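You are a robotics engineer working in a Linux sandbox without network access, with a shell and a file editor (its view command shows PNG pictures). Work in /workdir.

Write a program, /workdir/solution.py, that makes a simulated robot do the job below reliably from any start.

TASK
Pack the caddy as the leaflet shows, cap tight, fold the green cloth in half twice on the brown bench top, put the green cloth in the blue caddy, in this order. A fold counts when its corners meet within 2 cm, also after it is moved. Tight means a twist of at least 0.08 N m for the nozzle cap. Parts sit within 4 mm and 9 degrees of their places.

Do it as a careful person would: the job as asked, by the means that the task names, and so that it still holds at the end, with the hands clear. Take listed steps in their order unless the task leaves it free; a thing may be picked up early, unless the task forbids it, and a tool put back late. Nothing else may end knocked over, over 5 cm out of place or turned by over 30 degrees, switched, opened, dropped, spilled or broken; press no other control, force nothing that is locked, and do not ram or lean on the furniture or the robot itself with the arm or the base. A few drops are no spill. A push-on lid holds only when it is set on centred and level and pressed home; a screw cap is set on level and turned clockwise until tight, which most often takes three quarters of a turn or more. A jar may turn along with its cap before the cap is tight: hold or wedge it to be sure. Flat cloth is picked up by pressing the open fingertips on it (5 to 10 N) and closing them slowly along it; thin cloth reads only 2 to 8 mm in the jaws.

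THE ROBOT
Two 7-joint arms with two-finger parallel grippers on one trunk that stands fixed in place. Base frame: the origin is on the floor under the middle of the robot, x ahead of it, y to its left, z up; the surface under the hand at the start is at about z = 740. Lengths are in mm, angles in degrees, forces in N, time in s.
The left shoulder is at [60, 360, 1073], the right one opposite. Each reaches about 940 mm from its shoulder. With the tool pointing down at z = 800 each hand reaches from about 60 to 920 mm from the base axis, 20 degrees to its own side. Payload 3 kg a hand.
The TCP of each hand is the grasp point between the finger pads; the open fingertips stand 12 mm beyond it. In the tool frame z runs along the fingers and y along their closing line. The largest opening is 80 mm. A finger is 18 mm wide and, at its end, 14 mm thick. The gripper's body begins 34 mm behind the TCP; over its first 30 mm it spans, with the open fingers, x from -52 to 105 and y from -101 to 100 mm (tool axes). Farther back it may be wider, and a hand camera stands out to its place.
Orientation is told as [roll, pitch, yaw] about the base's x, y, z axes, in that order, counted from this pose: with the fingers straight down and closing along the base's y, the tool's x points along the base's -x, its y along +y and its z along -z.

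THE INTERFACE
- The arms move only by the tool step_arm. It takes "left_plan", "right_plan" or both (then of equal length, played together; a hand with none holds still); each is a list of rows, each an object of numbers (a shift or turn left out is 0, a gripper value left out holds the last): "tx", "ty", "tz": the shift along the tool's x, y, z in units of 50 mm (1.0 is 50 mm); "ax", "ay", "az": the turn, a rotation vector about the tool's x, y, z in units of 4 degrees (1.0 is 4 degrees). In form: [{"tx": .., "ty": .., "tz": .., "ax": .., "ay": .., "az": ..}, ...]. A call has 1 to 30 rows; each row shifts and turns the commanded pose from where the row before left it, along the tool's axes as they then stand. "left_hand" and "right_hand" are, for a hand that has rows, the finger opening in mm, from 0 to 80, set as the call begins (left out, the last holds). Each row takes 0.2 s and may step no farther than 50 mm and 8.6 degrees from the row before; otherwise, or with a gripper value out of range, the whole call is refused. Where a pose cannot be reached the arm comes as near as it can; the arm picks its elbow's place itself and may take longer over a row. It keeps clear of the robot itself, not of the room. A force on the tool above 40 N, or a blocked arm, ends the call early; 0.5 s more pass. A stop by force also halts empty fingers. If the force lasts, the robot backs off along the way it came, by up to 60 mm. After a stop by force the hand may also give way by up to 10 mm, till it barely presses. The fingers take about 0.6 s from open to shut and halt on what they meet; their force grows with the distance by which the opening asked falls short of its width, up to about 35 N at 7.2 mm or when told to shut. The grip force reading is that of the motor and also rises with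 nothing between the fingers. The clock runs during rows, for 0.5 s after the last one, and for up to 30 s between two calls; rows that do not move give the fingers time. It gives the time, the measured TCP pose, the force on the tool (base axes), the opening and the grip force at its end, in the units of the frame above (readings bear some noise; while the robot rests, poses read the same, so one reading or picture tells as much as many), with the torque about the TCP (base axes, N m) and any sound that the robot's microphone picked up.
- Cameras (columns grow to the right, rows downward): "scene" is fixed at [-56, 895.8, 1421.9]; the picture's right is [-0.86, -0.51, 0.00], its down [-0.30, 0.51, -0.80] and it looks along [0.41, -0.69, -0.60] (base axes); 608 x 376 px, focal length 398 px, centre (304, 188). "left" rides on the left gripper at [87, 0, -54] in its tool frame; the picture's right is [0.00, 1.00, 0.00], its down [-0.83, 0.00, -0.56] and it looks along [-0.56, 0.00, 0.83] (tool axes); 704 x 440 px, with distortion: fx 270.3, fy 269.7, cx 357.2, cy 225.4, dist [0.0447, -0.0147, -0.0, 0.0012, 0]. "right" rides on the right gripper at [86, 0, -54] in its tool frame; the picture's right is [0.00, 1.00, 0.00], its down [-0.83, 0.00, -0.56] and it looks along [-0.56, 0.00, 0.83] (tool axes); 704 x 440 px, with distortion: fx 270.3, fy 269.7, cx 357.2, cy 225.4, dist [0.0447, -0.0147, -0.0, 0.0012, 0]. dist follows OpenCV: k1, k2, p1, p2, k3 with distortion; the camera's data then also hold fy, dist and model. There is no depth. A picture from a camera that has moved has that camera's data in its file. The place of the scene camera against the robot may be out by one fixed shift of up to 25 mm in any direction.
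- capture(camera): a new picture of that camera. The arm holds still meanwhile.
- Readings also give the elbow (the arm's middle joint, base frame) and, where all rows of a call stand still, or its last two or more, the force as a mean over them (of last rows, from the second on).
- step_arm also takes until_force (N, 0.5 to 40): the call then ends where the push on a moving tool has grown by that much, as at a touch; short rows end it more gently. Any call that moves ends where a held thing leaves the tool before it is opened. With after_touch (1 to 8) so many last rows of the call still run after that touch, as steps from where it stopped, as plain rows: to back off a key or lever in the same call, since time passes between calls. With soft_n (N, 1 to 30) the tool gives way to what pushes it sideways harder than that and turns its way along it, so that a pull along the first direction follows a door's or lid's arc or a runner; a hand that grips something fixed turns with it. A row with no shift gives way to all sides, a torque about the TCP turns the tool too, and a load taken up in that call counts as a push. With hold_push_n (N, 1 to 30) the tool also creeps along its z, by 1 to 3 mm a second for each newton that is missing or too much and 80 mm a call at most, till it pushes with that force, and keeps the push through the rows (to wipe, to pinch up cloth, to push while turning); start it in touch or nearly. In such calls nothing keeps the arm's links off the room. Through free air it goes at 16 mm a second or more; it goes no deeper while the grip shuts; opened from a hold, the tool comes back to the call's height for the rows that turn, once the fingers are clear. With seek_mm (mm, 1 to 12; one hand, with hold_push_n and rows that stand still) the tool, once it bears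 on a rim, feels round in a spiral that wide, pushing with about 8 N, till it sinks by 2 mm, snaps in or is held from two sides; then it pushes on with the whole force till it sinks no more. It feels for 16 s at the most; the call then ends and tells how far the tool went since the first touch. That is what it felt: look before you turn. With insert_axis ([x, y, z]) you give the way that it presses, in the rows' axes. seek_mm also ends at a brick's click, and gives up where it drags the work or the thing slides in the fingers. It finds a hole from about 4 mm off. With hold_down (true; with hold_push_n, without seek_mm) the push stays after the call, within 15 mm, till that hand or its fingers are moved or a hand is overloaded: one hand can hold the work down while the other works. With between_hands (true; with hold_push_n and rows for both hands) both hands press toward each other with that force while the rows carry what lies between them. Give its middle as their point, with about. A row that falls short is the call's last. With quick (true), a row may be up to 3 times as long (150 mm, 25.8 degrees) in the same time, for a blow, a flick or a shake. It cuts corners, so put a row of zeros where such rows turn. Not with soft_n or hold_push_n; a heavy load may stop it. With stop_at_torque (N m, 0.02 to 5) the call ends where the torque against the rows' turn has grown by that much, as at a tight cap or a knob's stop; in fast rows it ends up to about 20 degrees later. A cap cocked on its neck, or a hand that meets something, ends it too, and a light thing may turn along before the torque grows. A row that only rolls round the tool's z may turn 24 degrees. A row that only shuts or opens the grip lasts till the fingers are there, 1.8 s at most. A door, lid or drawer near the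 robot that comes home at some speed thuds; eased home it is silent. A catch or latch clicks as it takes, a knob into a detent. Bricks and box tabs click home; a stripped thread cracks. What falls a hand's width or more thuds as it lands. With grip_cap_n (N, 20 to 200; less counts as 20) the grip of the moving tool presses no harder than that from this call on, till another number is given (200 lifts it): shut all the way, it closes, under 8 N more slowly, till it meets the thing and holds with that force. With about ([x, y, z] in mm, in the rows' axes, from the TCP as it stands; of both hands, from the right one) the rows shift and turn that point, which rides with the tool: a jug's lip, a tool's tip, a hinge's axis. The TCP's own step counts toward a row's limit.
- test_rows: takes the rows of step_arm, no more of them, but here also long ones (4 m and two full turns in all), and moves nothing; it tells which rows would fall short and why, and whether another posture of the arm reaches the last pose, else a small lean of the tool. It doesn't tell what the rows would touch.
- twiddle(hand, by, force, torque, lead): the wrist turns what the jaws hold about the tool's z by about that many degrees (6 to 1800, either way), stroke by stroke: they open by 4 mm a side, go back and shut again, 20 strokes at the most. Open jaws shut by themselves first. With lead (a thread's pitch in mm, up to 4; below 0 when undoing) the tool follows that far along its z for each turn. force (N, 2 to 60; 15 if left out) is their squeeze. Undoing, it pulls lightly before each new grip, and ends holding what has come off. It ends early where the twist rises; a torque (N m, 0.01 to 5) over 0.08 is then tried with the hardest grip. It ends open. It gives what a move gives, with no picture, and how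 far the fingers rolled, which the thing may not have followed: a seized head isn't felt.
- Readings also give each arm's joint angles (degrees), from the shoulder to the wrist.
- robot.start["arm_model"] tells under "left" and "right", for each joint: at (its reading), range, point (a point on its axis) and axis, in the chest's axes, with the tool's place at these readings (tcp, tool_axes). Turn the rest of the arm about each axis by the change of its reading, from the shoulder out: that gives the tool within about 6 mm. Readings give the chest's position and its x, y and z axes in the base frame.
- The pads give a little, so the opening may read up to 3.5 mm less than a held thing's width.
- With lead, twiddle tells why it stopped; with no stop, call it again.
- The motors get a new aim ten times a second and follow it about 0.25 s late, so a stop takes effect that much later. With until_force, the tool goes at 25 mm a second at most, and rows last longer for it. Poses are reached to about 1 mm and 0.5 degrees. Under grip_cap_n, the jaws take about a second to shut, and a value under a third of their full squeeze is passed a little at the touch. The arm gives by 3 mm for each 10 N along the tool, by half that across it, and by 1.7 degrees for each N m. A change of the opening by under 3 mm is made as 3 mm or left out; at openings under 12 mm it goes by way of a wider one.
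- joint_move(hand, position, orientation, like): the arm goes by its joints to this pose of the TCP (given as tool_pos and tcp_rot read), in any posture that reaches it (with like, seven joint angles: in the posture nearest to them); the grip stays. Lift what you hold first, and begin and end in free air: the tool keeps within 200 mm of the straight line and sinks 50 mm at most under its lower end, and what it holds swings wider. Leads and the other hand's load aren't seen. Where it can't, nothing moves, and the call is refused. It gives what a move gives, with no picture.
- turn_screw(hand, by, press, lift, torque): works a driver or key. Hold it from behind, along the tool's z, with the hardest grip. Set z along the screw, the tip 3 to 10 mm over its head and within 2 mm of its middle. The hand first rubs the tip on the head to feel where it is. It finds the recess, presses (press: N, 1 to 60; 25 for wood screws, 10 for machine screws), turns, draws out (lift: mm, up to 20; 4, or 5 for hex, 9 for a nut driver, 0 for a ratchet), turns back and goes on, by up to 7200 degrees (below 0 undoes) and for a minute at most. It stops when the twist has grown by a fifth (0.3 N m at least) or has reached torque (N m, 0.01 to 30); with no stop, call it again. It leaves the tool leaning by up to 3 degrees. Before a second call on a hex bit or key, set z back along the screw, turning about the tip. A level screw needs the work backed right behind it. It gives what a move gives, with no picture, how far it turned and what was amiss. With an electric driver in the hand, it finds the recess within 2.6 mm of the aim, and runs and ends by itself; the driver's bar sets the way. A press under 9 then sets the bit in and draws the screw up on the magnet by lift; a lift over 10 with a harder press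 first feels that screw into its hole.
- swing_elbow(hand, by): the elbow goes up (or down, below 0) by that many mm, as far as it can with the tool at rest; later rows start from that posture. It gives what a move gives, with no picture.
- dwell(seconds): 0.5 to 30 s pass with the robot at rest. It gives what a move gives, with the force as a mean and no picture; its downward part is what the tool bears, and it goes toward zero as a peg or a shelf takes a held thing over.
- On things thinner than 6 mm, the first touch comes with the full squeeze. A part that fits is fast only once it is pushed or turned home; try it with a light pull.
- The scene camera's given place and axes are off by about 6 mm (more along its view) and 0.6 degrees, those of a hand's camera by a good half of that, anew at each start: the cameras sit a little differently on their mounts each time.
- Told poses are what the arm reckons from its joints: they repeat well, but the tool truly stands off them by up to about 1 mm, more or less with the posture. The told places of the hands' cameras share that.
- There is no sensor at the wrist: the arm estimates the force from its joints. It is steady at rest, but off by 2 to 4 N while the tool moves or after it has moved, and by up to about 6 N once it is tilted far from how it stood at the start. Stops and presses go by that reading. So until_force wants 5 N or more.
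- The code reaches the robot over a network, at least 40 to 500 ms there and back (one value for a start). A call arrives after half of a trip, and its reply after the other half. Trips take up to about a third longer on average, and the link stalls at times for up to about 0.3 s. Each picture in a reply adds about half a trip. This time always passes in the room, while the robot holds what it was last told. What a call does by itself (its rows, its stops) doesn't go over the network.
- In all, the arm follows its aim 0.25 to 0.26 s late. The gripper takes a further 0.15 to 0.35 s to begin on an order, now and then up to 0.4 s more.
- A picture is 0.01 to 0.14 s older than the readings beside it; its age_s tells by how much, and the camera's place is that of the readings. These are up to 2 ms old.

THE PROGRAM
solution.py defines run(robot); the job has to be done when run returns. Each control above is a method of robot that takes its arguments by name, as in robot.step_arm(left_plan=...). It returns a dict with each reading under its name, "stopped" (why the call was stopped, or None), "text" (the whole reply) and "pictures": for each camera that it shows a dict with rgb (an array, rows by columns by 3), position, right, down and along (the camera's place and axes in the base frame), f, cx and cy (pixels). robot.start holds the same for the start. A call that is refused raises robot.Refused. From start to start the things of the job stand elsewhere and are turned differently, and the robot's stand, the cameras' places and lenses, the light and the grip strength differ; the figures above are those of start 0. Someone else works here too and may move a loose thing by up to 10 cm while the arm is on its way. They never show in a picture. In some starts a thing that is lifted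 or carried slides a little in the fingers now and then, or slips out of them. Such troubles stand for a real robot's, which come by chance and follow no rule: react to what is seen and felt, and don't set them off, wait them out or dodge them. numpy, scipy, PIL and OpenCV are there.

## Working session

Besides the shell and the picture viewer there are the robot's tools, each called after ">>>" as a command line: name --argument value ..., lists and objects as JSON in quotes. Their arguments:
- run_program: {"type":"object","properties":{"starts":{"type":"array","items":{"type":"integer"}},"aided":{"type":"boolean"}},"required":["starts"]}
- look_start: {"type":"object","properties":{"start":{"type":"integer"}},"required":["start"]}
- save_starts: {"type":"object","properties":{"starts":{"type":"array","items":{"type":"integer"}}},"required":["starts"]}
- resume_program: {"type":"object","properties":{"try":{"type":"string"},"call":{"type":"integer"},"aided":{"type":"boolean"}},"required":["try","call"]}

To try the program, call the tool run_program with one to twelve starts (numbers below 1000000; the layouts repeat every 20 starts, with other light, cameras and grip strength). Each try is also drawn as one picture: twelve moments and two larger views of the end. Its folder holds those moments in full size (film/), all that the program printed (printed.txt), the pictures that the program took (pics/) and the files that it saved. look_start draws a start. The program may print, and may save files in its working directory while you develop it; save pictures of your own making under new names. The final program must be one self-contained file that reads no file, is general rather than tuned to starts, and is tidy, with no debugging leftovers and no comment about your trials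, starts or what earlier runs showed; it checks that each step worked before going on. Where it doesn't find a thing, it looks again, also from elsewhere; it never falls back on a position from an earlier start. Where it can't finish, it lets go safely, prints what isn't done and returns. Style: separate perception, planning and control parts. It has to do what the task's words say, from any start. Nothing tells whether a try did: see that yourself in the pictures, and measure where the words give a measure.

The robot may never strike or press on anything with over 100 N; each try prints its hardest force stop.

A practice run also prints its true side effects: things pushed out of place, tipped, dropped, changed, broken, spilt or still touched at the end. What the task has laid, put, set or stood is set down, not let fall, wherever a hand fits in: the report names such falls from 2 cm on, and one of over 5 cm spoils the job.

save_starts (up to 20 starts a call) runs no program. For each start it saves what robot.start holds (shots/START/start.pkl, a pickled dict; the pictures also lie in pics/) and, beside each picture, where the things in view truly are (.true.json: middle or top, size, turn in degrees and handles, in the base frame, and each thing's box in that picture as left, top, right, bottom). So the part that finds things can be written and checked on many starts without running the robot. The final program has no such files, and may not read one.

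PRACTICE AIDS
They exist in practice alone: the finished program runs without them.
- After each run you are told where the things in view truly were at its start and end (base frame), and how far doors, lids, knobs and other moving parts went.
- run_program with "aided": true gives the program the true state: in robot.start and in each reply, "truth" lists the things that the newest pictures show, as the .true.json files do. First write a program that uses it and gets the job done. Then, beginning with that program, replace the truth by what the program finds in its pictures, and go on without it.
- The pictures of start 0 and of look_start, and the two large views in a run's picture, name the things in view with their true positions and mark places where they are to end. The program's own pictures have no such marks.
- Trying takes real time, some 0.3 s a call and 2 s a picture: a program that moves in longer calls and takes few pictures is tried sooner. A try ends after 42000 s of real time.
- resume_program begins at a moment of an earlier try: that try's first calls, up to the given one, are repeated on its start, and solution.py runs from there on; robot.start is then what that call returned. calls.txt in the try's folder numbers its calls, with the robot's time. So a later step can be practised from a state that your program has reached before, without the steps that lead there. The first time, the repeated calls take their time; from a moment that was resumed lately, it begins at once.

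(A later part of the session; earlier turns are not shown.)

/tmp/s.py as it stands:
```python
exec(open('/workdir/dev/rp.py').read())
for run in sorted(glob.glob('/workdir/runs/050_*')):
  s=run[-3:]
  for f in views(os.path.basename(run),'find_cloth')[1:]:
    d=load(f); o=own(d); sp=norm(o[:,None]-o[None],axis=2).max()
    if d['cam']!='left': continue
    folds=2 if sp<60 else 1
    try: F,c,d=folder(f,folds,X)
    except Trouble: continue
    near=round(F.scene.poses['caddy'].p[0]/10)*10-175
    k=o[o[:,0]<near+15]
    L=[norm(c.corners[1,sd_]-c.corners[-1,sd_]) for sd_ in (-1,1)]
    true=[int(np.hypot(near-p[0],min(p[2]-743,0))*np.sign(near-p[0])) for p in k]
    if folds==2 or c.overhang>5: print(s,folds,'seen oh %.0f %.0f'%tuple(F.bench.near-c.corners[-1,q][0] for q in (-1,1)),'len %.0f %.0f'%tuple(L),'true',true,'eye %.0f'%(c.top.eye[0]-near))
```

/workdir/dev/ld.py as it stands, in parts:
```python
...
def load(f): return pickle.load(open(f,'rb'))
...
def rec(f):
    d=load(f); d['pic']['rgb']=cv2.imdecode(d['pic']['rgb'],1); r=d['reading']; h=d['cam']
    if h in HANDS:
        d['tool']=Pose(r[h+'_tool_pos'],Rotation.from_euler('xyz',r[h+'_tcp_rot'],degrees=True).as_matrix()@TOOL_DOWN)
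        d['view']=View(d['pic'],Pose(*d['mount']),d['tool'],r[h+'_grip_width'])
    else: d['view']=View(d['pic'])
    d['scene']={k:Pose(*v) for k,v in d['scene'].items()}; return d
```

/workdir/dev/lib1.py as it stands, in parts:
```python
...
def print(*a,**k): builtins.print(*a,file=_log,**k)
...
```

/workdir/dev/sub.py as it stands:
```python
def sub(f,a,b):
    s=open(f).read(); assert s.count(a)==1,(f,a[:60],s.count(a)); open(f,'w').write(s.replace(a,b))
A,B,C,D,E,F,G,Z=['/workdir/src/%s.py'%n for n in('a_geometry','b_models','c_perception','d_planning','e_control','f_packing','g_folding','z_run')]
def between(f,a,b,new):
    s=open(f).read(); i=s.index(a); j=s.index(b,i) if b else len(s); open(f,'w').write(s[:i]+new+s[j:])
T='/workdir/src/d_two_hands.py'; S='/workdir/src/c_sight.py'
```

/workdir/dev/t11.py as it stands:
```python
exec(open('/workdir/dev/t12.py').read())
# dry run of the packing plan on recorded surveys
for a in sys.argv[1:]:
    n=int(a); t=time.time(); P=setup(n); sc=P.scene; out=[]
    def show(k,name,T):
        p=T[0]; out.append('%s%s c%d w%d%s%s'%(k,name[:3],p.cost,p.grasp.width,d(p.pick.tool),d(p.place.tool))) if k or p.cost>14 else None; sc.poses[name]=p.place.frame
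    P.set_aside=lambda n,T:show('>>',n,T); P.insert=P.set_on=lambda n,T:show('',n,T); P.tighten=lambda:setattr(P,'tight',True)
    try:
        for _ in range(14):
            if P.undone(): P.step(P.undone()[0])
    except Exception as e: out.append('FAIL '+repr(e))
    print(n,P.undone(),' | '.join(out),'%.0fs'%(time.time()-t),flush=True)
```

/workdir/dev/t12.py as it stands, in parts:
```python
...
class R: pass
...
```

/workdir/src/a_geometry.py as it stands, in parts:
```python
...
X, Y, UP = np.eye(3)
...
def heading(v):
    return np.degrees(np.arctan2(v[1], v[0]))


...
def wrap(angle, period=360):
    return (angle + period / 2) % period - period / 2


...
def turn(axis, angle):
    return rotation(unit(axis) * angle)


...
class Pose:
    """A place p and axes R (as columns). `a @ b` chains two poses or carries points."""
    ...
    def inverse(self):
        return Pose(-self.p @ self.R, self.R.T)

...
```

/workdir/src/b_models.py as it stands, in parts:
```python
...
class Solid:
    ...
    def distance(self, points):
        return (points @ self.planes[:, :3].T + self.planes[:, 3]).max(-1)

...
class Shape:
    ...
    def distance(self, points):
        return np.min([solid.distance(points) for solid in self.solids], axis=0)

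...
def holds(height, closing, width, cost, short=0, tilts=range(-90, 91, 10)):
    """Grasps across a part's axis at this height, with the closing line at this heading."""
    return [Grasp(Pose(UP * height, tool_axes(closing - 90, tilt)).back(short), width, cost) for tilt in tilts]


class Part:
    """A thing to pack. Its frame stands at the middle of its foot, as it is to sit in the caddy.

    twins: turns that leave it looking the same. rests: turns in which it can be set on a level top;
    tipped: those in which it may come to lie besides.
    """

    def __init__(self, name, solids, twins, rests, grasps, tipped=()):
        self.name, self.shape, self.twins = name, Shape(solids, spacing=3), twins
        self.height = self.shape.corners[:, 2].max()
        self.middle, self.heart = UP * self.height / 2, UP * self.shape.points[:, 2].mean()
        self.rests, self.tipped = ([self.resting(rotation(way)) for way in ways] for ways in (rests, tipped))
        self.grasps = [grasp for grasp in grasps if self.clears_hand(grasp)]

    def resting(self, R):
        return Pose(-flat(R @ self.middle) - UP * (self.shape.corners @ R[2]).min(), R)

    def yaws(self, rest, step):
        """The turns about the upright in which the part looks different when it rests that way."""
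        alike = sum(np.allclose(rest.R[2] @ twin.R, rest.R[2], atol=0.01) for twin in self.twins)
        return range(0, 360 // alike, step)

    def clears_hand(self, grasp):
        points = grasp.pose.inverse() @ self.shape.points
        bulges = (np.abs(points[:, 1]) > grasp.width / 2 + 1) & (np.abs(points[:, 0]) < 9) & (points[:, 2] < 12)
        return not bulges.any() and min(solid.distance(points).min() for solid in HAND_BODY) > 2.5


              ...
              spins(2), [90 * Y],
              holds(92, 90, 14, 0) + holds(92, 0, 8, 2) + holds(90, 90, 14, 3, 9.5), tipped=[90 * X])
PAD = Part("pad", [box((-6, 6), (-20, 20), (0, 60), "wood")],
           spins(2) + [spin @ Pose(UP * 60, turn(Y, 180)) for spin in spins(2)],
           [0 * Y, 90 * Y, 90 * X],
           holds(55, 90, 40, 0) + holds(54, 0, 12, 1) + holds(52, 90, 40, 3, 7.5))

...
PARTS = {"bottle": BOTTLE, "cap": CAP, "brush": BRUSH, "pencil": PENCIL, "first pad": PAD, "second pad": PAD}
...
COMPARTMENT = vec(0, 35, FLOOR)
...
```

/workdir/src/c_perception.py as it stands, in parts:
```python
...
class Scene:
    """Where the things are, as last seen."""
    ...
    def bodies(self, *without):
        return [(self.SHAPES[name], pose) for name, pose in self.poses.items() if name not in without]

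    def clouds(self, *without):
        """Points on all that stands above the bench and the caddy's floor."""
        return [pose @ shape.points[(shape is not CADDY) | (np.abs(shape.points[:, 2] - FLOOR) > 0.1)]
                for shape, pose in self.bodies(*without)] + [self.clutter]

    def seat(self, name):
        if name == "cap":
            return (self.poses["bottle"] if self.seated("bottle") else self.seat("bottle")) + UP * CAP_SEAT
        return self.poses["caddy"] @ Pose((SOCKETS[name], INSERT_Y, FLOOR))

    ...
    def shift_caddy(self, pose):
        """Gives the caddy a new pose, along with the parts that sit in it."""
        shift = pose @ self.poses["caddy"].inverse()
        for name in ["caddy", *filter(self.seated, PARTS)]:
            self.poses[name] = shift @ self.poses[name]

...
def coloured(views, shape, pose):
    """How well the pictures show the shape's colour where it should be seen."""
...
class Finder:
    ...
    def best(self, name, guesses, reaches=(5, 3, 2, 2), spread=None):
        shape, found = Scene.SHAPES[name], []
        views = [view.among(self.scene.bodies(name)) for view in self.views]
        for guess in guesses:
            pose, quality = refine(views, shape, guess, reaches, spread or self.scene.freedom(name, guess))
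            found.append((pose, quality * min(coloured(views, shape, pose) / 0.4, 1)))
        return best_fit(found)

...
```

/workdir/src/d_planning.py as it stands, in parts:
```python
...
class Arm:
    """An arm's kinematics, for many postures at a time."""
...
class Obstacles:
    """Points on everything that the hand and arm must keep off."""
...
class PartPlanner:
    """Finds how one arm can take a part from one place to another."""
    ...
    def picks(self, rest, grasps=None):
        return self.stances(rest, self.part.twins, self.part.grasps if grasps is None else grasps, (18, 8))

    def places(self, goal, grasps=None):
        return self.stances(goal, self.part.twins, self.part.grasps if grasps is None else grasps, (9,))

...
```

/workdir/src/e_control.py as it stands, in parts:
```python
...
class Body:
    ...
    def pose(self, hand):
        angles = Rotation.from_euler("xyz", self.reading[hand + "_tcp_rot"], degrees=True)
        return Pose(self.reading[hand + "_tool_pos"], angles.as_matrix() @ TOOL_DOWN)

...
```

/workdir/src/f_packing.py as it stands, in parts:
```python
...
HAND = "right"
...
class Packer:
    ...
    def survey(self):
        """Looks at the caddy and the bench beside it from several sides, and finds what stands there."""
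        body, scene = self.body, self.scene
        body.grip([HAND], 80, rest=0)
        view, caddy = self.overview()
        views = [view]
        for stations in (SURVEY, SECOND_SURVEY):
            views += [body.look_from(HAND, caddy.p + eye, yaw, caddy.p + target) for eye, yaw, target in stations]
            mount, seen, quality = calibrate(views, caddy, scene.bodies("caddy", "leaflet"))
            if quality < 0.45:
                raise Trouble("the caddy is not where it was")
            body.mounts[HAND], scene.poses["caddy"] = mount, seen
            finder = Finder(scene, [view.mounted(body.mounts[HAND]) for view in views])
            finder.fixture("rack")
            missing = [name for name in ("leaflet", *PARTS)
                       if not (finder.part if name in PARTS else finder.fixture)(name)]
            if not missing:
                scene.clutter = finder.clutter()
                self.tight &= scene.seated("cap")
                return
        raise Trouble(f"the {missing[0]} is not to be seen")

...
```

View /workdir/dev/v.png

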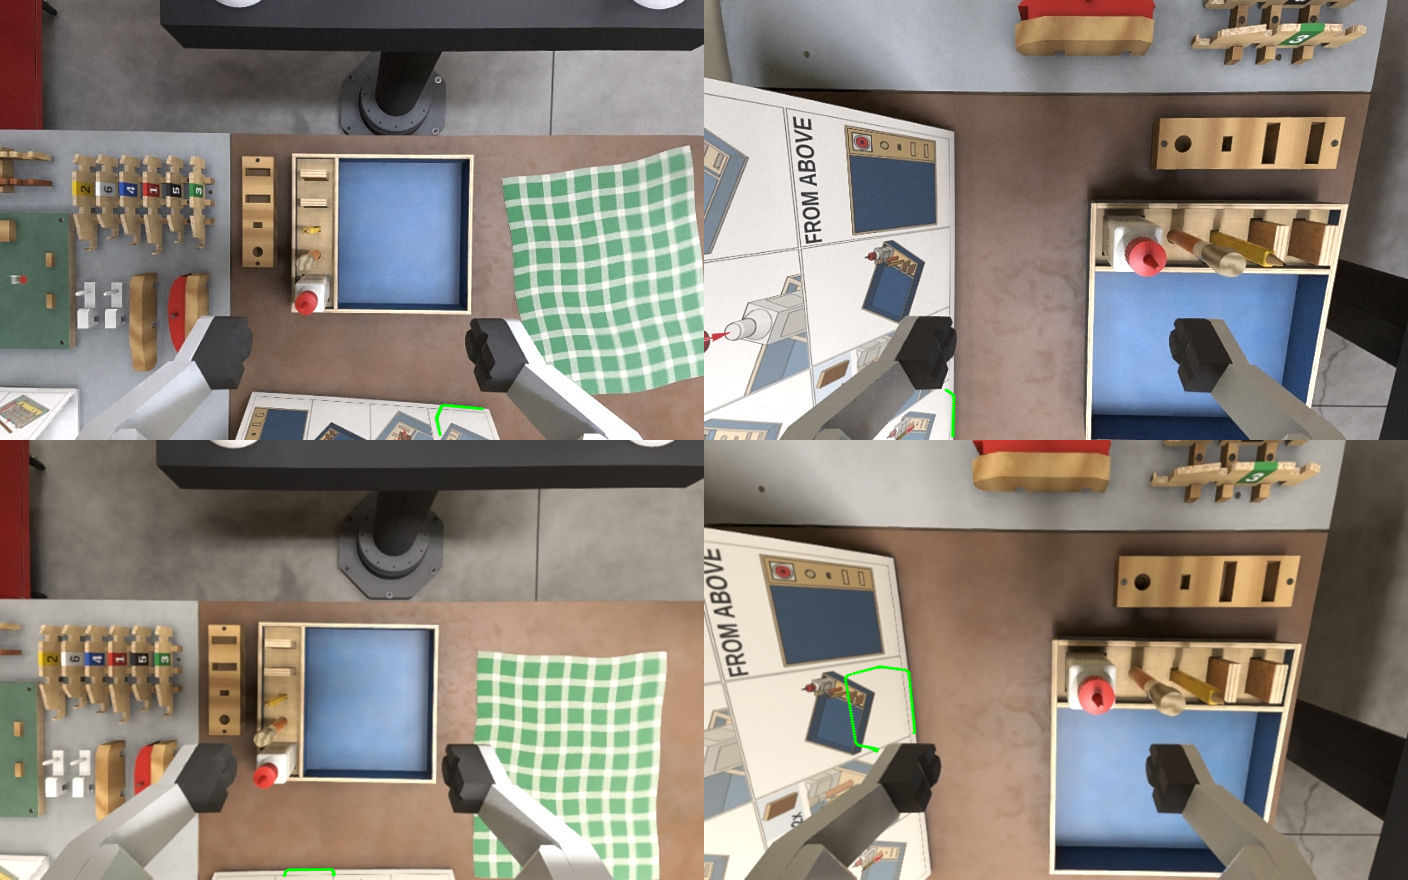

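```bash
cd /workdir; cat > /tmp/e.py <<'E'
exec(open('/workdir/dev/sub.py').read())
sub(C,'''            found.append((pose, quality * min(coloured(views, shape, pose) / 0.4, 1)))
''','''            if name not in PARTS or not self.scene.buries(name, pose @ PARTS[name].middle):
                found.append((pose, quality * min(coloured(views, shape, pose) / 0.4, 1)))
''')
sub(C,'''    def seat(self, name):''','''    def buries(self, name, point):
        """Whether the point lies inside one of the other things."""
        return any(shape.distance(pose.inverse() @ point) < -2 for shape, pose in self.bodies(name))

    def seat(self, name):''')
sub(C,'''        shift = pose @ self.poses["caddy"].inverse()
''','''        shift = pose @ self.poses.setdefault("caddy", pose).inverse()
''')
sub(F,'''            body.mounts[HAND], scene.poses["caddy"] = mount, seen
''','''            body.mounts[HAND] = mount
            scene.shift_caddy(seen)
''')
E
python3 /tmp/e.py; cat dev/t12.py; cat > /tmp/p1.py <<'E'
exec(open('/workdir/dev/ld.py').read())
dd=lambda T:'(%d,%d)'%(wrap(heading(T.R[:,1])-90),round(np.degrees(np.arctan2(-T.R[2,0],-T.R[2,2]))))
fs=sorted(glob.glob('runs/054_start686/v0*.pkl'))
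for f in fs:
    d=rec(f)
    if d['name']=='second pad': break
print(f); sc=Scene(); sc.poses=dict(d['scene']); st=load('shots/0/start.pkl'); arm=Arm(st,'right')
P=PartPlanner(arm,np.array(d['reading']['right_joint angles']),d['tool'],Obstacles(sc.clouds('second pad'),sc.poses['caddy']),PAD)
rest=sc.poses['second pad']; goal=sc.seat('second pad')
gs=lambda g:'h%.0f w%d t%d c%d'%(g.pose.p[2],g.width,round(np.degrees(np.arctan2(-g.pose.R[2,0],-g.pose.R[2,2]))),g.cost)
for nm,S in (('picks',P.picks(rest)),('places',P.places(goal))):
    print(nm,[(gs(g),[round(s.cost) for s in ss]) for g,ss in S.items()])
print([gs(g) for g in PAD.grasps])
stop=Pose(sc.poses['caddy']@COMPARTMENT,turn(UP,90))@PAD.rests[1]
print('stop',[(gs(g),[round(s.cost) for s in ss]) for g,ss in P.picks(stop).items()])
E
OMP_NUM_THREADS=1 python3 /tmp/p1.py
```

```text
exec(open('/workdir/dev/ld.py').read())
d=lambda T:'(%d,%d)'%(wrap(heading(T.R[:,1])-90),round(np.degrees(np.arctan2(-T.R[2,0],-T.R[2,2]))))
class R: pass
def setup(n):
    a=sorted(glob.glob(f'runs/03[67]_start{n}'))[-1]; r=R(); r.start=load('shots/%d/start.pkl'%(n%20))
    f='/tmp/sc%d.pkl'%n; sc=Scene()
    if os.path.exists(f):
        p,sc.clutter=load(f); sc.poses={k:Pose(*v) for k,v in p.items()}
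    else:
        views=[rec(f'{a}/v00{k}.pkl')['view'] for k in range(5)]
        m,caddy,q=calibrate(views,find_caddy(views[0])[0]); sc.poses['caddy']=caddy; F=Finder(sc,[v.mounted(m) for v in views])
        ok=[F.part(name) if name in PARTS else F.fixture(name) for name in ['rack','leaflet',*PARTS]]; sc.clutter=F.clutter()
        pickle.dump(({k:(v.p,v.R) for k,v in sc.poses.items()},sc.clutter),open(f,'wb'))
    return Packer(Body(r),sc)
runs/054_start686/v032.pkl
picks [('h52 w40 t-90 c3', [1, 1]), ('h52 w40 t90 c3', [1, 1])]
places [('h55 w40 t-80 c0', [12]), ('h55 w40 t-70 c0', [11]), ('h55 w40 t-60 c0', [12]), ('h55 w40 t-50 c0', [11]), ('h55 w40 t-40 c0', [9]), ('h55 w40 t-30 c0', [7]), ('h55 w40 t-20 c0', [2, 4]), ('h55 w40 t-10 c0', [1]), ('h55 w40 t0 c0', [0]), ('h55 w40 t10 c0', [1]), ('h55 w40 t20 c0', [4]), ('h55 w40 t30 c0', [7]), ('h55 w40 t40 c0', [9]), ('h55 w40 t50 c0', [11]), ('h54 w12 t-70 c1', [13, 13]), ('h54 w12 t-60 c1', [11, 11]), ('h54 w12 t-50 c1', [9, 9]), ('h54 w12 t50 c1', [9]), ('h53 w40 t-80 c3', [12]), ('h55 w40 t-70 c3', [12]), ('h56 w40 t-60 c3', [12]), ('h57 w40 t-50 c3', [11]), ('h58 w40 t-40 c3', [10]), ('h58 w40 t-30 c3', [7]), ('h59 w40 t-20 c3', [3, 4]), ('h59 w40 t-10 c3', [1, 3]), ('h60 w40 t0 c3', [0]), ('h59 w40 t10 c3', [1]), ('h59 w40 t20 c3', [4]), ('h58 w40 t30 c3', [7]), ('h58 w40 t40 c3', [10]), ('h57 w40 t50 c3', [11])]
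['h55 w40 t-90 c0', 'h55 w40 t-80 c0', 'h55 w40 t-70 c0', 'h55 w40 t-60 c0', 'h55 w40 t-50 c0', 'h55 w40 t-40 c0', 'h55 w40 t-30 c0', 'h55 w40 t-20 c0', 'h55 w40 t-10 c0', 'h55 w40 t0 c0', 'h55 w40 t10 c0', 'h55 w40 t20 c0', 'h55 w40 t30 c0', 'h55 w40 t40 c0', 'h55 w40 t50 c0', 'h55 w40 t60 c0', 'h55 w40 t70 c0', 'h55 w40 t80 c0', 'h55 w40 t90 c0', 'h54 w12 t-90 c1', 'h54 w12 t-80 c1', 'h54 w12 t-70 c1', 'h54 w12 t-60 c1', 'h54 w12 t-50 c1', 'h54 w12 t-40 c1', 'h54 w12 t-30 c1', 'h54 w12 t-20 c1', 'h54 w12 t-10 c1', 'h54 w12 t0 c1', 'h54 w12 t10 c1', 'h54 w12 t20 c1', 'h54 w12 t30 c1', 'h54 w12 t40 c1', 'h54 w12 t50 c1', 'h54 w12 t60 c1', 'h54 w12 t70 c1', 'h54 w12 t80 c1', 'h54 w12 t90 c1', 'h52 w40 t-90 c3', 'h53 w40 t-80 c3', 'h55 w40 t-70 c3', 'h56 w40 t-60 c3', 'h57 w40 t-50 c3', 'h58 w40 t-40 c3', 'h58 w40 t-30 c3', 'h59 w40 t-20 c3', 'h59 w40 t-10 c3', 'h60 w40 t0 c3', 'h59 w40 t10 c3', 'h59 w40 t20 c3', 'h58 w40 t30 c3', 'h58 w40 t40 c3', 'h57 w40 t50 c3', 'h56 w40 t60 c3', 'h55 w40 t70 c3', 'h53 w40 t80 c3', 'h52 w40 t90 c3']
stop [('h52 w40 t-90 c3', [1, 3]), ('h52 w40 t90 c3', [1, 1])]
```

```bash
cd /workdir; cat > /tmp/e.py <<'E'
exec(open('/workdir/dev/sub.py').read())
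sub(B,'''class Part:
''','''def skims(height, width, thickness, leans):
    """Grasps for a thin part that lies flat, with the fingertips just clear of the top that it lies on."""
    grasps = []
    for lean in leans:
        short = 12 + 9 * np.tan(np.radians(lean)) - (thickness / 2 - 1.4) / np.cos(np.radians(lean))
        grasps += holds(height, 90, width, 3 + lean / 15, short, tilts=(90 - lean, lean - 90))
    return grasps


class Part:
''')
sub(B,'''holds(90, 90, 14, 3, 9.5), tipped''','''skims(90, 14, 7.8, (0, 10, 20)), tipped''')
sub(B,'''holds(52, 90, 40, 3, 7.5))''','''skims(50, 40, 12, (0, 10, 20, 30, 40)))''')
E
python3 /tmp/e.py; OMP_NUM_THREADS=1 python3 /tmp/p1.py | sed -n '2p;3p;5p'; ls /tmp/sc*.pkl | head -30; (OMP_NUM_THREADS=1 timeout 500 python3 dev/t11.py $(seq 200 209) > /tmp/o1 2>&1 & OMP_NUM_THREADS=1 timeout 500 python3 dev/t11.py $(seq 210 219) > /tmp/o2 2>&1; wait); cat /tmp/o1 /tmp/o2
```

```text
picks [('h50 w40 t90 c3', [1, 1]), ('h50 w40 t-90 c3', [1, 1]), ('h52 w40 t80 c3', [3, 2]), ('h52 w40 t-80 c3', [3, 2]), ('h54 w40 t70 c4', [10, 2]), ('h54 w40 t-70 c4', [2]), ('h56 w40 t60 c5', [3]), ('h56 w40 t-60 c5', [3]), ('h59 w40 t50 c5', [4])]
places [('h55 w40 t-80 c0', [12]), ('h55 w40 t-70 c0', [11]), ('h55 w40 t-60 c0', [12]), ('h55 w40 t-50 c0', [11]), ('h55 w40 t-40 c0', [9]), ('h55 w40 t-30 c0', [7]), ('h55 w40 t-20 c0', [2, 4]), ('h55 w40 t-10 c0', [1]), ('h55 w40 t0 c0', [0]), ('h55 w40 t10 c0', [1]), ('h55 w40 t20 c0', [4]), ('h55 w40 t30 c0', [7]), ('h55 w40 t40 c0', [9]), ('h55 w40 t50 c0', [11]), ('h54 w12 t-70 c1', [13, 13]), ('h54 w12 t-60 c1', [11, 11]), ('h54 w12 t-50 c1', [9, 9]), ('h54 w12 t50 c1', [9]), ('h52 w40 t-80 c3', [11]), ('h54 w40 t-70 c4', [12]), ('h56 w40 t-60 c5', [12]), ('h59 w40 t50 c5', [12]), ('h59 w40 t-50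 c5', [12])]
stop [('h50 w40 t90 c3', [1, 1]), ('h50 w40 t-90 c3', [1, 1]), ('h52 w40 t80 c3', [2, 2]), ('h52 w40 t-80 c3', [2]), ('h54 w40 t70 c4', [3, 3]), ('h54 w40 t-70 c4', [12]), ('h56 w40 t60 c5', [3]), ('h56 w40 t-60 c5', [12])]
/tmp/sc201.pkl
/tmp/sc206.pkl
/tmp/sc207.pkl
/tmp/sc219.pkl
200 ['brush', 'pencil', 'first pad', 'second pad'] cap c23 w30(96,0)(75,-90) | FAIL KeyError('brush') 48s
201 [] >>cap c27 w42(-180,-15)(-170,-15) | cap c16 w30(120,10)(119,-80) | bru c16 w16(-74,-50)(-135,-50) 70s
202 [] >>cap c30 w42(160,-30)(136,-30) | cap c17 w30(-150,20)(150,-70) | bru c17 w16(-44,-50)(105,-50) | fir c15 w40(0,20)(0,20) 83s
203 [] >>cap c20 w41(-10,0)(-19,0) | cap c16 w30(59,10)(120,-80) | bru c16 w16(-74,-50)(-134,-50) 83s
204 [] >>cap c17 w41(100,0)(44,0) | bru c17 w16(-44,-50)(105,-50) | fir c19 w12(7,-50)(90,-50) 85s
205 [] >>bot c14 w44(-76,-40)(-90,-40) | >>cap c31 w33(-180,15)(171,15) | bru c16 w16(-74,-50)(-134,-50) | fir c27 w12(60,-50)(90,-50) 104s
210 [] >>cap c25 w30(65,-20)(30,-20) | cap c17 w30(-150,20)(149,-70) | bru c16 w16(-74,-50)(-135,-50) | fir c16 w40(100,-20)(179,-20) 44s
211 [] >>cap c52 w41(-150,0)(47,0) | bru c17 w16(-75,-50)(-135,-50) | fir c15 w40(99,-20)(179,-20) 91s
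212 [] cap c33 w30(-155,-10)(150,80) | bru c17 w16(-44,-50)(105,-50) | fir c27 w12(-89,-60)(90,-60) 37s
213 [] cap c27 w30(144,0)(149,-90) | bru c16 w16(-75,-50)(-135,-50) | fir c31 w40(30,-20)(179,-20) 43s
214 [] >>cap c18 w33(140,0)(-169,0) | bru c17 w16(-75,-50)(-135,-50) 56s
215 [] cap c31 w30(-153,0)(150,-90) | bru c16 w16(-74,-50)(-134,-50) 43s
216 [] cap c14 w30(115,-20)(149,70) | bru c17 w16(-44,-50)(104,-50) | fir c27 w12(6,-50)(89,-50) 32s
Traceback (most recent call last):
  File "/workdir/dev/t11.py", line 4, in <module>
    n=int(a); t=time.time(); P=setup(n); sc=P.scene; out=[]
                               ~~~~~^^^
  File "<string>", line 5, in setup
IndexError: list index out of range
```

```bash
cd /workdir; ls -d runs/03[67]*; OMP_NUM_THREADS=1 timeout 500 python3 dev/t7.py 200 & OMP_NUM_THREADS=1 timeout 500 python3 dev/t11.py 206; wait; top -bn1 | head -12
```

```text
runs/036_start200
runs/036_start201
runs/036_start202
runs/036_start203
runs/036_start204
runs/036_start205
runs/036_start206
runs/036_start207
runs/036_start208
runs/036_start209
runs/037_start210
runs/037_start211
runs/037_start212
runs/037_start213
runs/037_start214
runs/037_start215
runs/037_start216
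runs/037_start219
200 0.48 0.81 rac 0.80 1.6 | lea 0.49 5.5 | bot 0.67 1.9 | cap 0.74 1.6 | bru 0.76 1.4 | pen 0.71 1.4 | fir 0.85 1.4 | sec 0.78 1.1 12814 20s
MB 313.324
206 [] cap c15 w30(45,20)(90,-70) | bru c16 w16(-29,-60)(150,-60) | >>sec c62 w40(111,-10)(-180,-10) | >>sec c25 w40(-180,30)(-180,-60) 34s
top - 11:43:23 up 1 day, 13:31,  0 users,  load average: 1.00, 1.29, 1.18
Tasks: 79 total, 1 running, 78 sleep, 0 d-sleep, 0 stopped, 0 zombie
%Cpu(s):  0.0 us,  0.0 sy,  0.0 ni, 95.2 id,  2.4 wa,  0.0 hi,  0.0 si,  2.4 st 
MiB Mem :   3984.7 total,   3463.1 free,    380.3 used,    398.4 buff/cache     
MiB Swap:      0.0 total,      0.0 free,      0.0 used.   3604.5 avail Mem 

  PID USER      PR  NI    VIRT    RES    SHR S  %CPU  %MEM     TIME+ COMMAND
    1 root      10 -10   67616  15124   9976 S   0.0   0.4   6:36.63 process_a+
    2 root      20   0       0      0      0 S   0.0   0.0   0:00.03 kthreadd
    3 root      20   0       0      0      0 S   0.0   0.0   0:00.00 pool_work+
    4 root       0 -20       0      0      0 I   0.0   0.0   0:00.00 kworker/R+
    5 root       0 -20       0      0      0 I   0.0   0.0   0:00.00 kworker/R+
```

```bash
cd /workdir; sed -n '549,590p' runs/054_start680/log.txt | cut -c1-330; echo; grep -n -A32 "== PACKED" runs/054_start686/log.txt | cut -c1-330 | tail -22
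```

```text
== PACKED False
TRUTH [('square bottle', [513.0, -170.0, 801.0], -90.0, 0), ('round brush', [455.0, -169.0, 809.0], 60.0, 0), ('flat pencil', [413.0, -170.0, 807.0], -91.0, 0), ('clamp pad', [370.0, -170.0, 776.0], 90.0, 0), ('clamp pad', [326.0, -169.0, 776.0], -90.0, 0), ('nozzle cap', [513.0, -170.0, 862.0], 122.0, 0), ('blue caddy', None, -
   #307 step_ t906(2852) enter  r [479.0, -280.8, 1049.6] [0.3, -0.3, -0.1] F[0.2, 0.7, -1.7] w80.0 q[-17, -22, 27, 143, 12, 57, 1] 
   #308 step_ t907(2854) grip  l [480.5, 679.4, 1050.5] [0.0, 0.1, 0.1] F[0.2, 1.3, 1.1] w80.0 q[-14, -2, -23, 124, -1, 58, -36] 
   #309 step_ t911(2866) enter  l [406.4, 63.3, 1020.7] [0.0, -3.3, -59.9] F[-1.4, 1.7, 0.0] w80.0 q[24, -14, 16, 142, 7, 48, -24] 
   #310 pic v104 step>prepare>look_from>look
   #311 step_ t914(2872) enter  l [521.6, -8.4, 1005.1] [0.0, 8.0, -89.6] F[0.6, 1.0, -0.1] w80.0 q[24, 14, 17, 109, -12, 63, -43] 
   #312 pic v105 step>prepare>look_from>look
calibrate [-2.8 -1.8  5.9] [-0.03, 0.12, 0.32] [420.1 -59.8 739.6]/[-0.  0.] q0.81 [0.6s]
   #313 step_ t918(2883) enter  l [401.4, 322.9, 1104.3] [0.0, 24.9, -89.9] F[0.5, 0.2, 1.2] w80.0 q[13, -34, 5, 147, -22, 76, -66] 
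   #314 pic v106 step>prepare>look_from>look
prepare Bench(near=np.float64(243.0), left=np.float64(597.0)) err [-2.  11.4] [1.0s]
   #315 step_ t920(2890) enter  l [491.0, 302.8, 1128.0] [-0.2, 20.7, -89.9] F[1.8, 0.3, 0.9] w80.0 q[12, -19, 3, 130, -20, 75, -68] 
   #316 pic v107 step>find_cloth>look_from>look
find_cloth size [404.3 325.2] full 0.98 centre [481.7 325.8] head -7.0 err [[1, -2], [1, 1], [2, -4], [3, -1]] own [[299, 512, 741], [262, 192, 741], [662, 142, 741], [698, 462, 741]] [0.4s]
first_fold c23 n120  r5(-7,0)[301 349 765] l5(172,0)[662 302 765] [1.4s]
   #317 step_ t924(2900) withdraw  l [490.6, 303.2, 1050.7] [-0.2, 20.8, -89.9] F[1.0, 0.5, 0.8] w80.0 q[12, -15, 3, 138, -22, 64, -64] 
   #318 joint t927(2907) enter  l [661.5, 303.1, 917.0] [0.2, 0.1, 172.5] F[-0.6, 0.2, 0.6] w80.0 q[-53, 43, 66, 112, -47, 58, -153] 
   #319 step_ t930(2918) enter  r [303.8, 327.5, 920.2] [0.0, -0.3, -7.0] F[-3.2, 1.9, -2.6] w80.0 q[41, 50, 42, 78, -35, 65, 94] ['right hand out of reach, approached as far as the arm can: row 15 (row 15: the arm would meet the other arm; short by 22.0 mm and 0.0 degrees)']
   #320 step_ t932(2924) play  r [303.2, 333.7, 895.6] [-0.1, 0.0, -7.0] F[-1.9, 0.5, -0.2] w49.9 q[31, 66, 65, 75, -60, 74, 103] l [661.9, 302.2, 906.8] [0.1, 0.1, 172.5] F[0.0, 1.4, 1.5] w49.9 q[-52, 44, 64, 112, -48, 57, -152] ['left hand out of reach, approached as far as the arm can: row 1 (row 1: the arm would meet the oth
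== RECOVER
   #321 step_ t934(2928) grip  r [303.2, 333.7, 895.6] [-0.1, 0.0, -7.0] F[-2.0, 0.3, 0.0] w60.2 q[31, 66, 65, 75, -60, 74, 103] l [661.9, 302.2, 906.9] [0.1, 0.1, 172.5] F[0.1, 1.4, 1.4] w60.2 q[-52, 44, 64, 112, -48, 57, -152] 
   #322 step_ t935(2930) withdraw  r [303.4, 333.5, 917.2] [-0.1, 0.0, -7.0] F[-1.7, 1.0, -1.2] w60.2 q[31, 65, 66, 74, -58, 76, 103] 
   #323 step_ t936(2933) withdraw  l [661.8, 302.5, 917.0] [0.1, 0.1, 172.5] F[0.7, 0.5, -1.6] w60.2 q[-53, 43, 65, 112, -47, 57, -153] 
   #324 step_ t937(2938) withdraw  r [375.9, 333.6, 983.4] [-0.1, 0.1, -7.0] F[-1.4, 0.4, -1.5] w60.2 q[33, 65, 67, 59, -56, 85, 92] ['right hand out of reach, approached as far as the arm can: row 4 (row 4: the arm would meet the other arm; short by 14.0 mm and 0.0 degrees)']
   #325 joint t941(2947) enter  r [479.9, -280.4, 1050.1] [0.2, 0.1, -0.1] F[-2.4, 1.1, -1.1] w60.2 q[10, -19, 1, 143, 0, 57, 10] 
   #326 step_ t942(2949) reach  r [480.0, -280.0, 1050.0] [-0.4, -0.1, 0.0] F[-1.8, 1.7, -0.5] w60.2 q[10, -19, 1, 143, 0, 57, 11] 
   #327 step_ t944(2955) withdraw  l [581.5, 301.5, 1050.2] [0.2, 0.1, 172.5] F[-0.9, 0.5, -0.2] w60.2 q[-84, 31, 98, 123, -34, 66, -156] 
   #328 joint t948(2967) enter  l [482.3, 298.2, 1049.9] [0.1, 20.9, -90.2] F[3.5, 1.4, 1.1] w60.2 q[16, -16, 0, 140, -22, 64, -63] 
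   #329 step_ t949(2969) reach  l [482.3, 299.1, 1128.6] [-0.1, 20.5, -89.9] F[1.0, -0.1, 0.7] w60.2 q[16, -20, 1, 132, -20, 76, -67] 
   #330 pic v108 step>find_cloth>look_from>look
find_cloth size [404.1 325. ] full 0.98 centre [482.  325.9] head -7.0 err [[1, -2], [1, 1], [2, -3], [3, -1]] own [[299, 512, 741], [262, 192, 741], [662, 142, 741], [698, 462, 741]] [0.4s]
first_fold c21 n120  r3(-7,0)[301 349 765] l5(172,0)[663 303 765] [1.4s]
   #331 step_ t952(2981) withdraw  l [481.5, 298.3, 1050.3] [-0.2, 20.7, -89.9] F[0.8, -0.1, 0.7] w60.2 q[15, -16, 0, 139, -22, 65, -63] 
   #332 joint t955(2990) enter  l [662.4, 302.2, 917.3] [-0.2, 0.1, 172.4] F[-0.5, 1.7, -0.9] w60.2 q[-53, 43, 66, 112, -48, 58, -152] 
   #333 step_ t960(3007) enter  r [307.6, 326.6, 918.3] [-0.2, -0.2, -6.9] F[-1.7, 0.8, 0.7] w60.2 q[42, 50, 41, 78, -34, 64, 94] ['right hand out of reach, approached as far as the arm can: row 15 (row 15: the arm would meet the other arm; short by 22.0 mm and 0.0 degrees)']
   #334 step_ t963(3017) play  r [305.0, 335.0, 894.0] [-0.2, -0.3, -7.4] F[-1.1, -0.6, -0.7] w49.9 q[31, 67, 65, 74, -60, 75, 103] l [662.7, 302.3, 906.6] [0.0, -0.2, 172.5] F[-0.6, 2.3, 1.8] w49.9 q[-52, 44, 65, 111, -48, 58, -152] ['left hand out of reach, approached as far as the arm can: row 1 (row 1: the arm would meet the
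== RECOVER
   #335 step_ t964(3022) grip  r [304.8, 335.1, 894.1] [-0.2, -0.2, -7.3] F[-1.2, -0.4, -0.7] w60.2 q[31, 67, 65, 74, -60, 75, 103] l [662.7, 302.3, 906.6] [0.0, -0.2, 172.5] F[-0.6, 2.3, 1.7] w60.2 q[-52, 44, 65, 111, -48, 58, -152] 
   #336 step_ t965(3025) withdraw  r [305.3, 334.4, 916.5] [-0.3, -0.2, -7.4] F[-1.2, -0.9, 0.0] w60.2 q[31, 65, 66, 74, -58, 76, 103] 
   #337 step_ t966(3028) withdraw  l [662.7, 302.5, 917.1] [0.0, -0.3, 172.5] F[-0.2, 0.9, -1.1] w60.2 q[-53, 43, 66, 111, -47, 58, -152] 
   #338 step_ t968(3033) withdraw  r [375.1, 335.2, 980.8] [-0.2, 0.0, -7.2] F[-1.8, -1.5, -1.1] w60.2 q[34, 64, 65, 59, -55, 84, 92] ['right hand out of reach, approached as far as the arm can: row 4 (row 4: the arm would meet the other arm; short by 18.0 mm and 0.0 degrees)']

3434-prepare Bench(near=np.float64(347.0), left=np.float64(599.0)) err [-3.9  9.9] [1.1s]
3435-   #2286 step_ t4568(12032) enter  l [597.2, 307.0, 1129.5] [0.0, 20.8, -89.8] F[-1.1, -2.6, -1.5] w80.1 q[9, -1, 3, 112, -21, 75, -71] 
3436-   #2287 pic v522 step>find_cloth>look_from>look
3437-find_cloth size [405.2 325.8] full 0.98 centre [569.7 366.9] head -7.2 err [[0, -2], [2, 2], [3, -4], [5, 0]] own [[386, 553, 741], [349, 234, 741], [748, 183, 741], [785, 502, 741]] [0.3s]
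3438-first_fold c61 n30  r37(-7,28)[389 391 765] l4(172,-28)[751 343 765] [0.7s]
3439-   #2288 step_ t4573(12042) enter  l [752.0, 344.2, 921.1] [-0.3, 28.2, 172.5] F[-1.0, -1.9, -0.4] w80.1 q[-19, 29, 19, 114, -20, 11, -173] 
3440-   #2289 step_ t4574(12044) withdraw  r [479.2, -281.4, 1048.5] [0.2, 0.1, -0.1] F[0.8, 0.8, -0.4] w49.2 q[2, -20, 8, 143, 4, 57, 8] 
3441-   REFUSED joint_move it found no way there; nothing moved
3442-   #2290 step_ t4576(12048) withdraw  l [677.4, 343.3, 1051.0] [-0.1, 28.2, 172.7] F[-0.3, -0.6, -1.7] w80.1 q[-34, 4, 36, 128, 2, 21, -188] 
3443-   #2291 joint t4578(12050) enter  l [751.0, 343.6, 919.0] [0.0, 15.0, 172.4] F[-0.3, -1.1, -1.4] w80.1 q[-12, 29, 14, 106, -9, 30, -181] 
3444-   #2292 step_ t4579(12052) withdraw  r [479.2, -281.4, 1048.5] [0.2, 0.1, -0.1] F[0.6, -0.7, -1.6] w49.2 q[2, -20, 8, 143, 4, 57, 8] 
3445-   REFUSED joint_move it found no way there; nothing moved
3446-   #2293 step_ t4582(12057) withdraw  l [633.0, 342.7, 1049.6] [0.0, 15.1, 172.4] F[-0.8, -0.5, -1.6] w80.1 q[-18, -1, 19, 128, 3, 38, -188] 
3447-   #2294 joint t4584(12060) enter  l [751.7, 343.0, 919.4] [0.0, 27.6, 172.5] F[-1.5, -0.8, -1.7] w80.1 q[-19, 29, 19, 114, -20, 11, -173] 
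3448-   #2295 step_ t4585(12061) withdraw  r [479.2, -281.5, 1048.5] [0.2, 0.1, -0.1] F[0.3, -1.4, -0.5] w49.2 q[2, -20, 8, 143, 4, 57, 8] 
3449-   REFUSED joint_move it found no way there; nothing moved
3450-   #2296 step_ t4587(12065) withdraw  l [673.6, 342.5, 1050.0] [0.2, 28.0, 172.6] F[-0.2, -1.9, -1.2] w80.1 q[-36, 3, 37, 129, 3, 21, -189] 
3451-   #2297 joint t4590(12069) enter  l [750.8, 342.9, 920.5] [0.2, 28.1, 172.8] F[-0.4, -1.4, -1.2] w80.1 q[-19, 29, 19, 115, -19, 11, -174] 
3452-   #2298 step_ t4591(12071) withdraw  r [479.2, -281.4, 1048.5] [0.2, 0.1, -0.1] F[-0.4, -1.0, -0.4] w49.2 q[2, -20, 8, 143, 4, 57, 8] 
3453-   REFUSED joint_move it found no way there; nothing moved
3454-   #2299 step_ t4594(12075) withdraw  l [677.1, 343.0, 1049.8] [0.0, 27.9, 172.6] F[-0.8, -1.2, -2.5] w80.1 q[-34, 4, 36, 128, 2, 21, -188] 
3455-   #2300 joint t4599(12086) enter  l [751.2, 343.4, 918.6] [0.1, -15.1, -7.5] F[0.2, -1.2, -1.1] w80.1 q[-16, 30, 18, 106, -13, 30, 2] 
```

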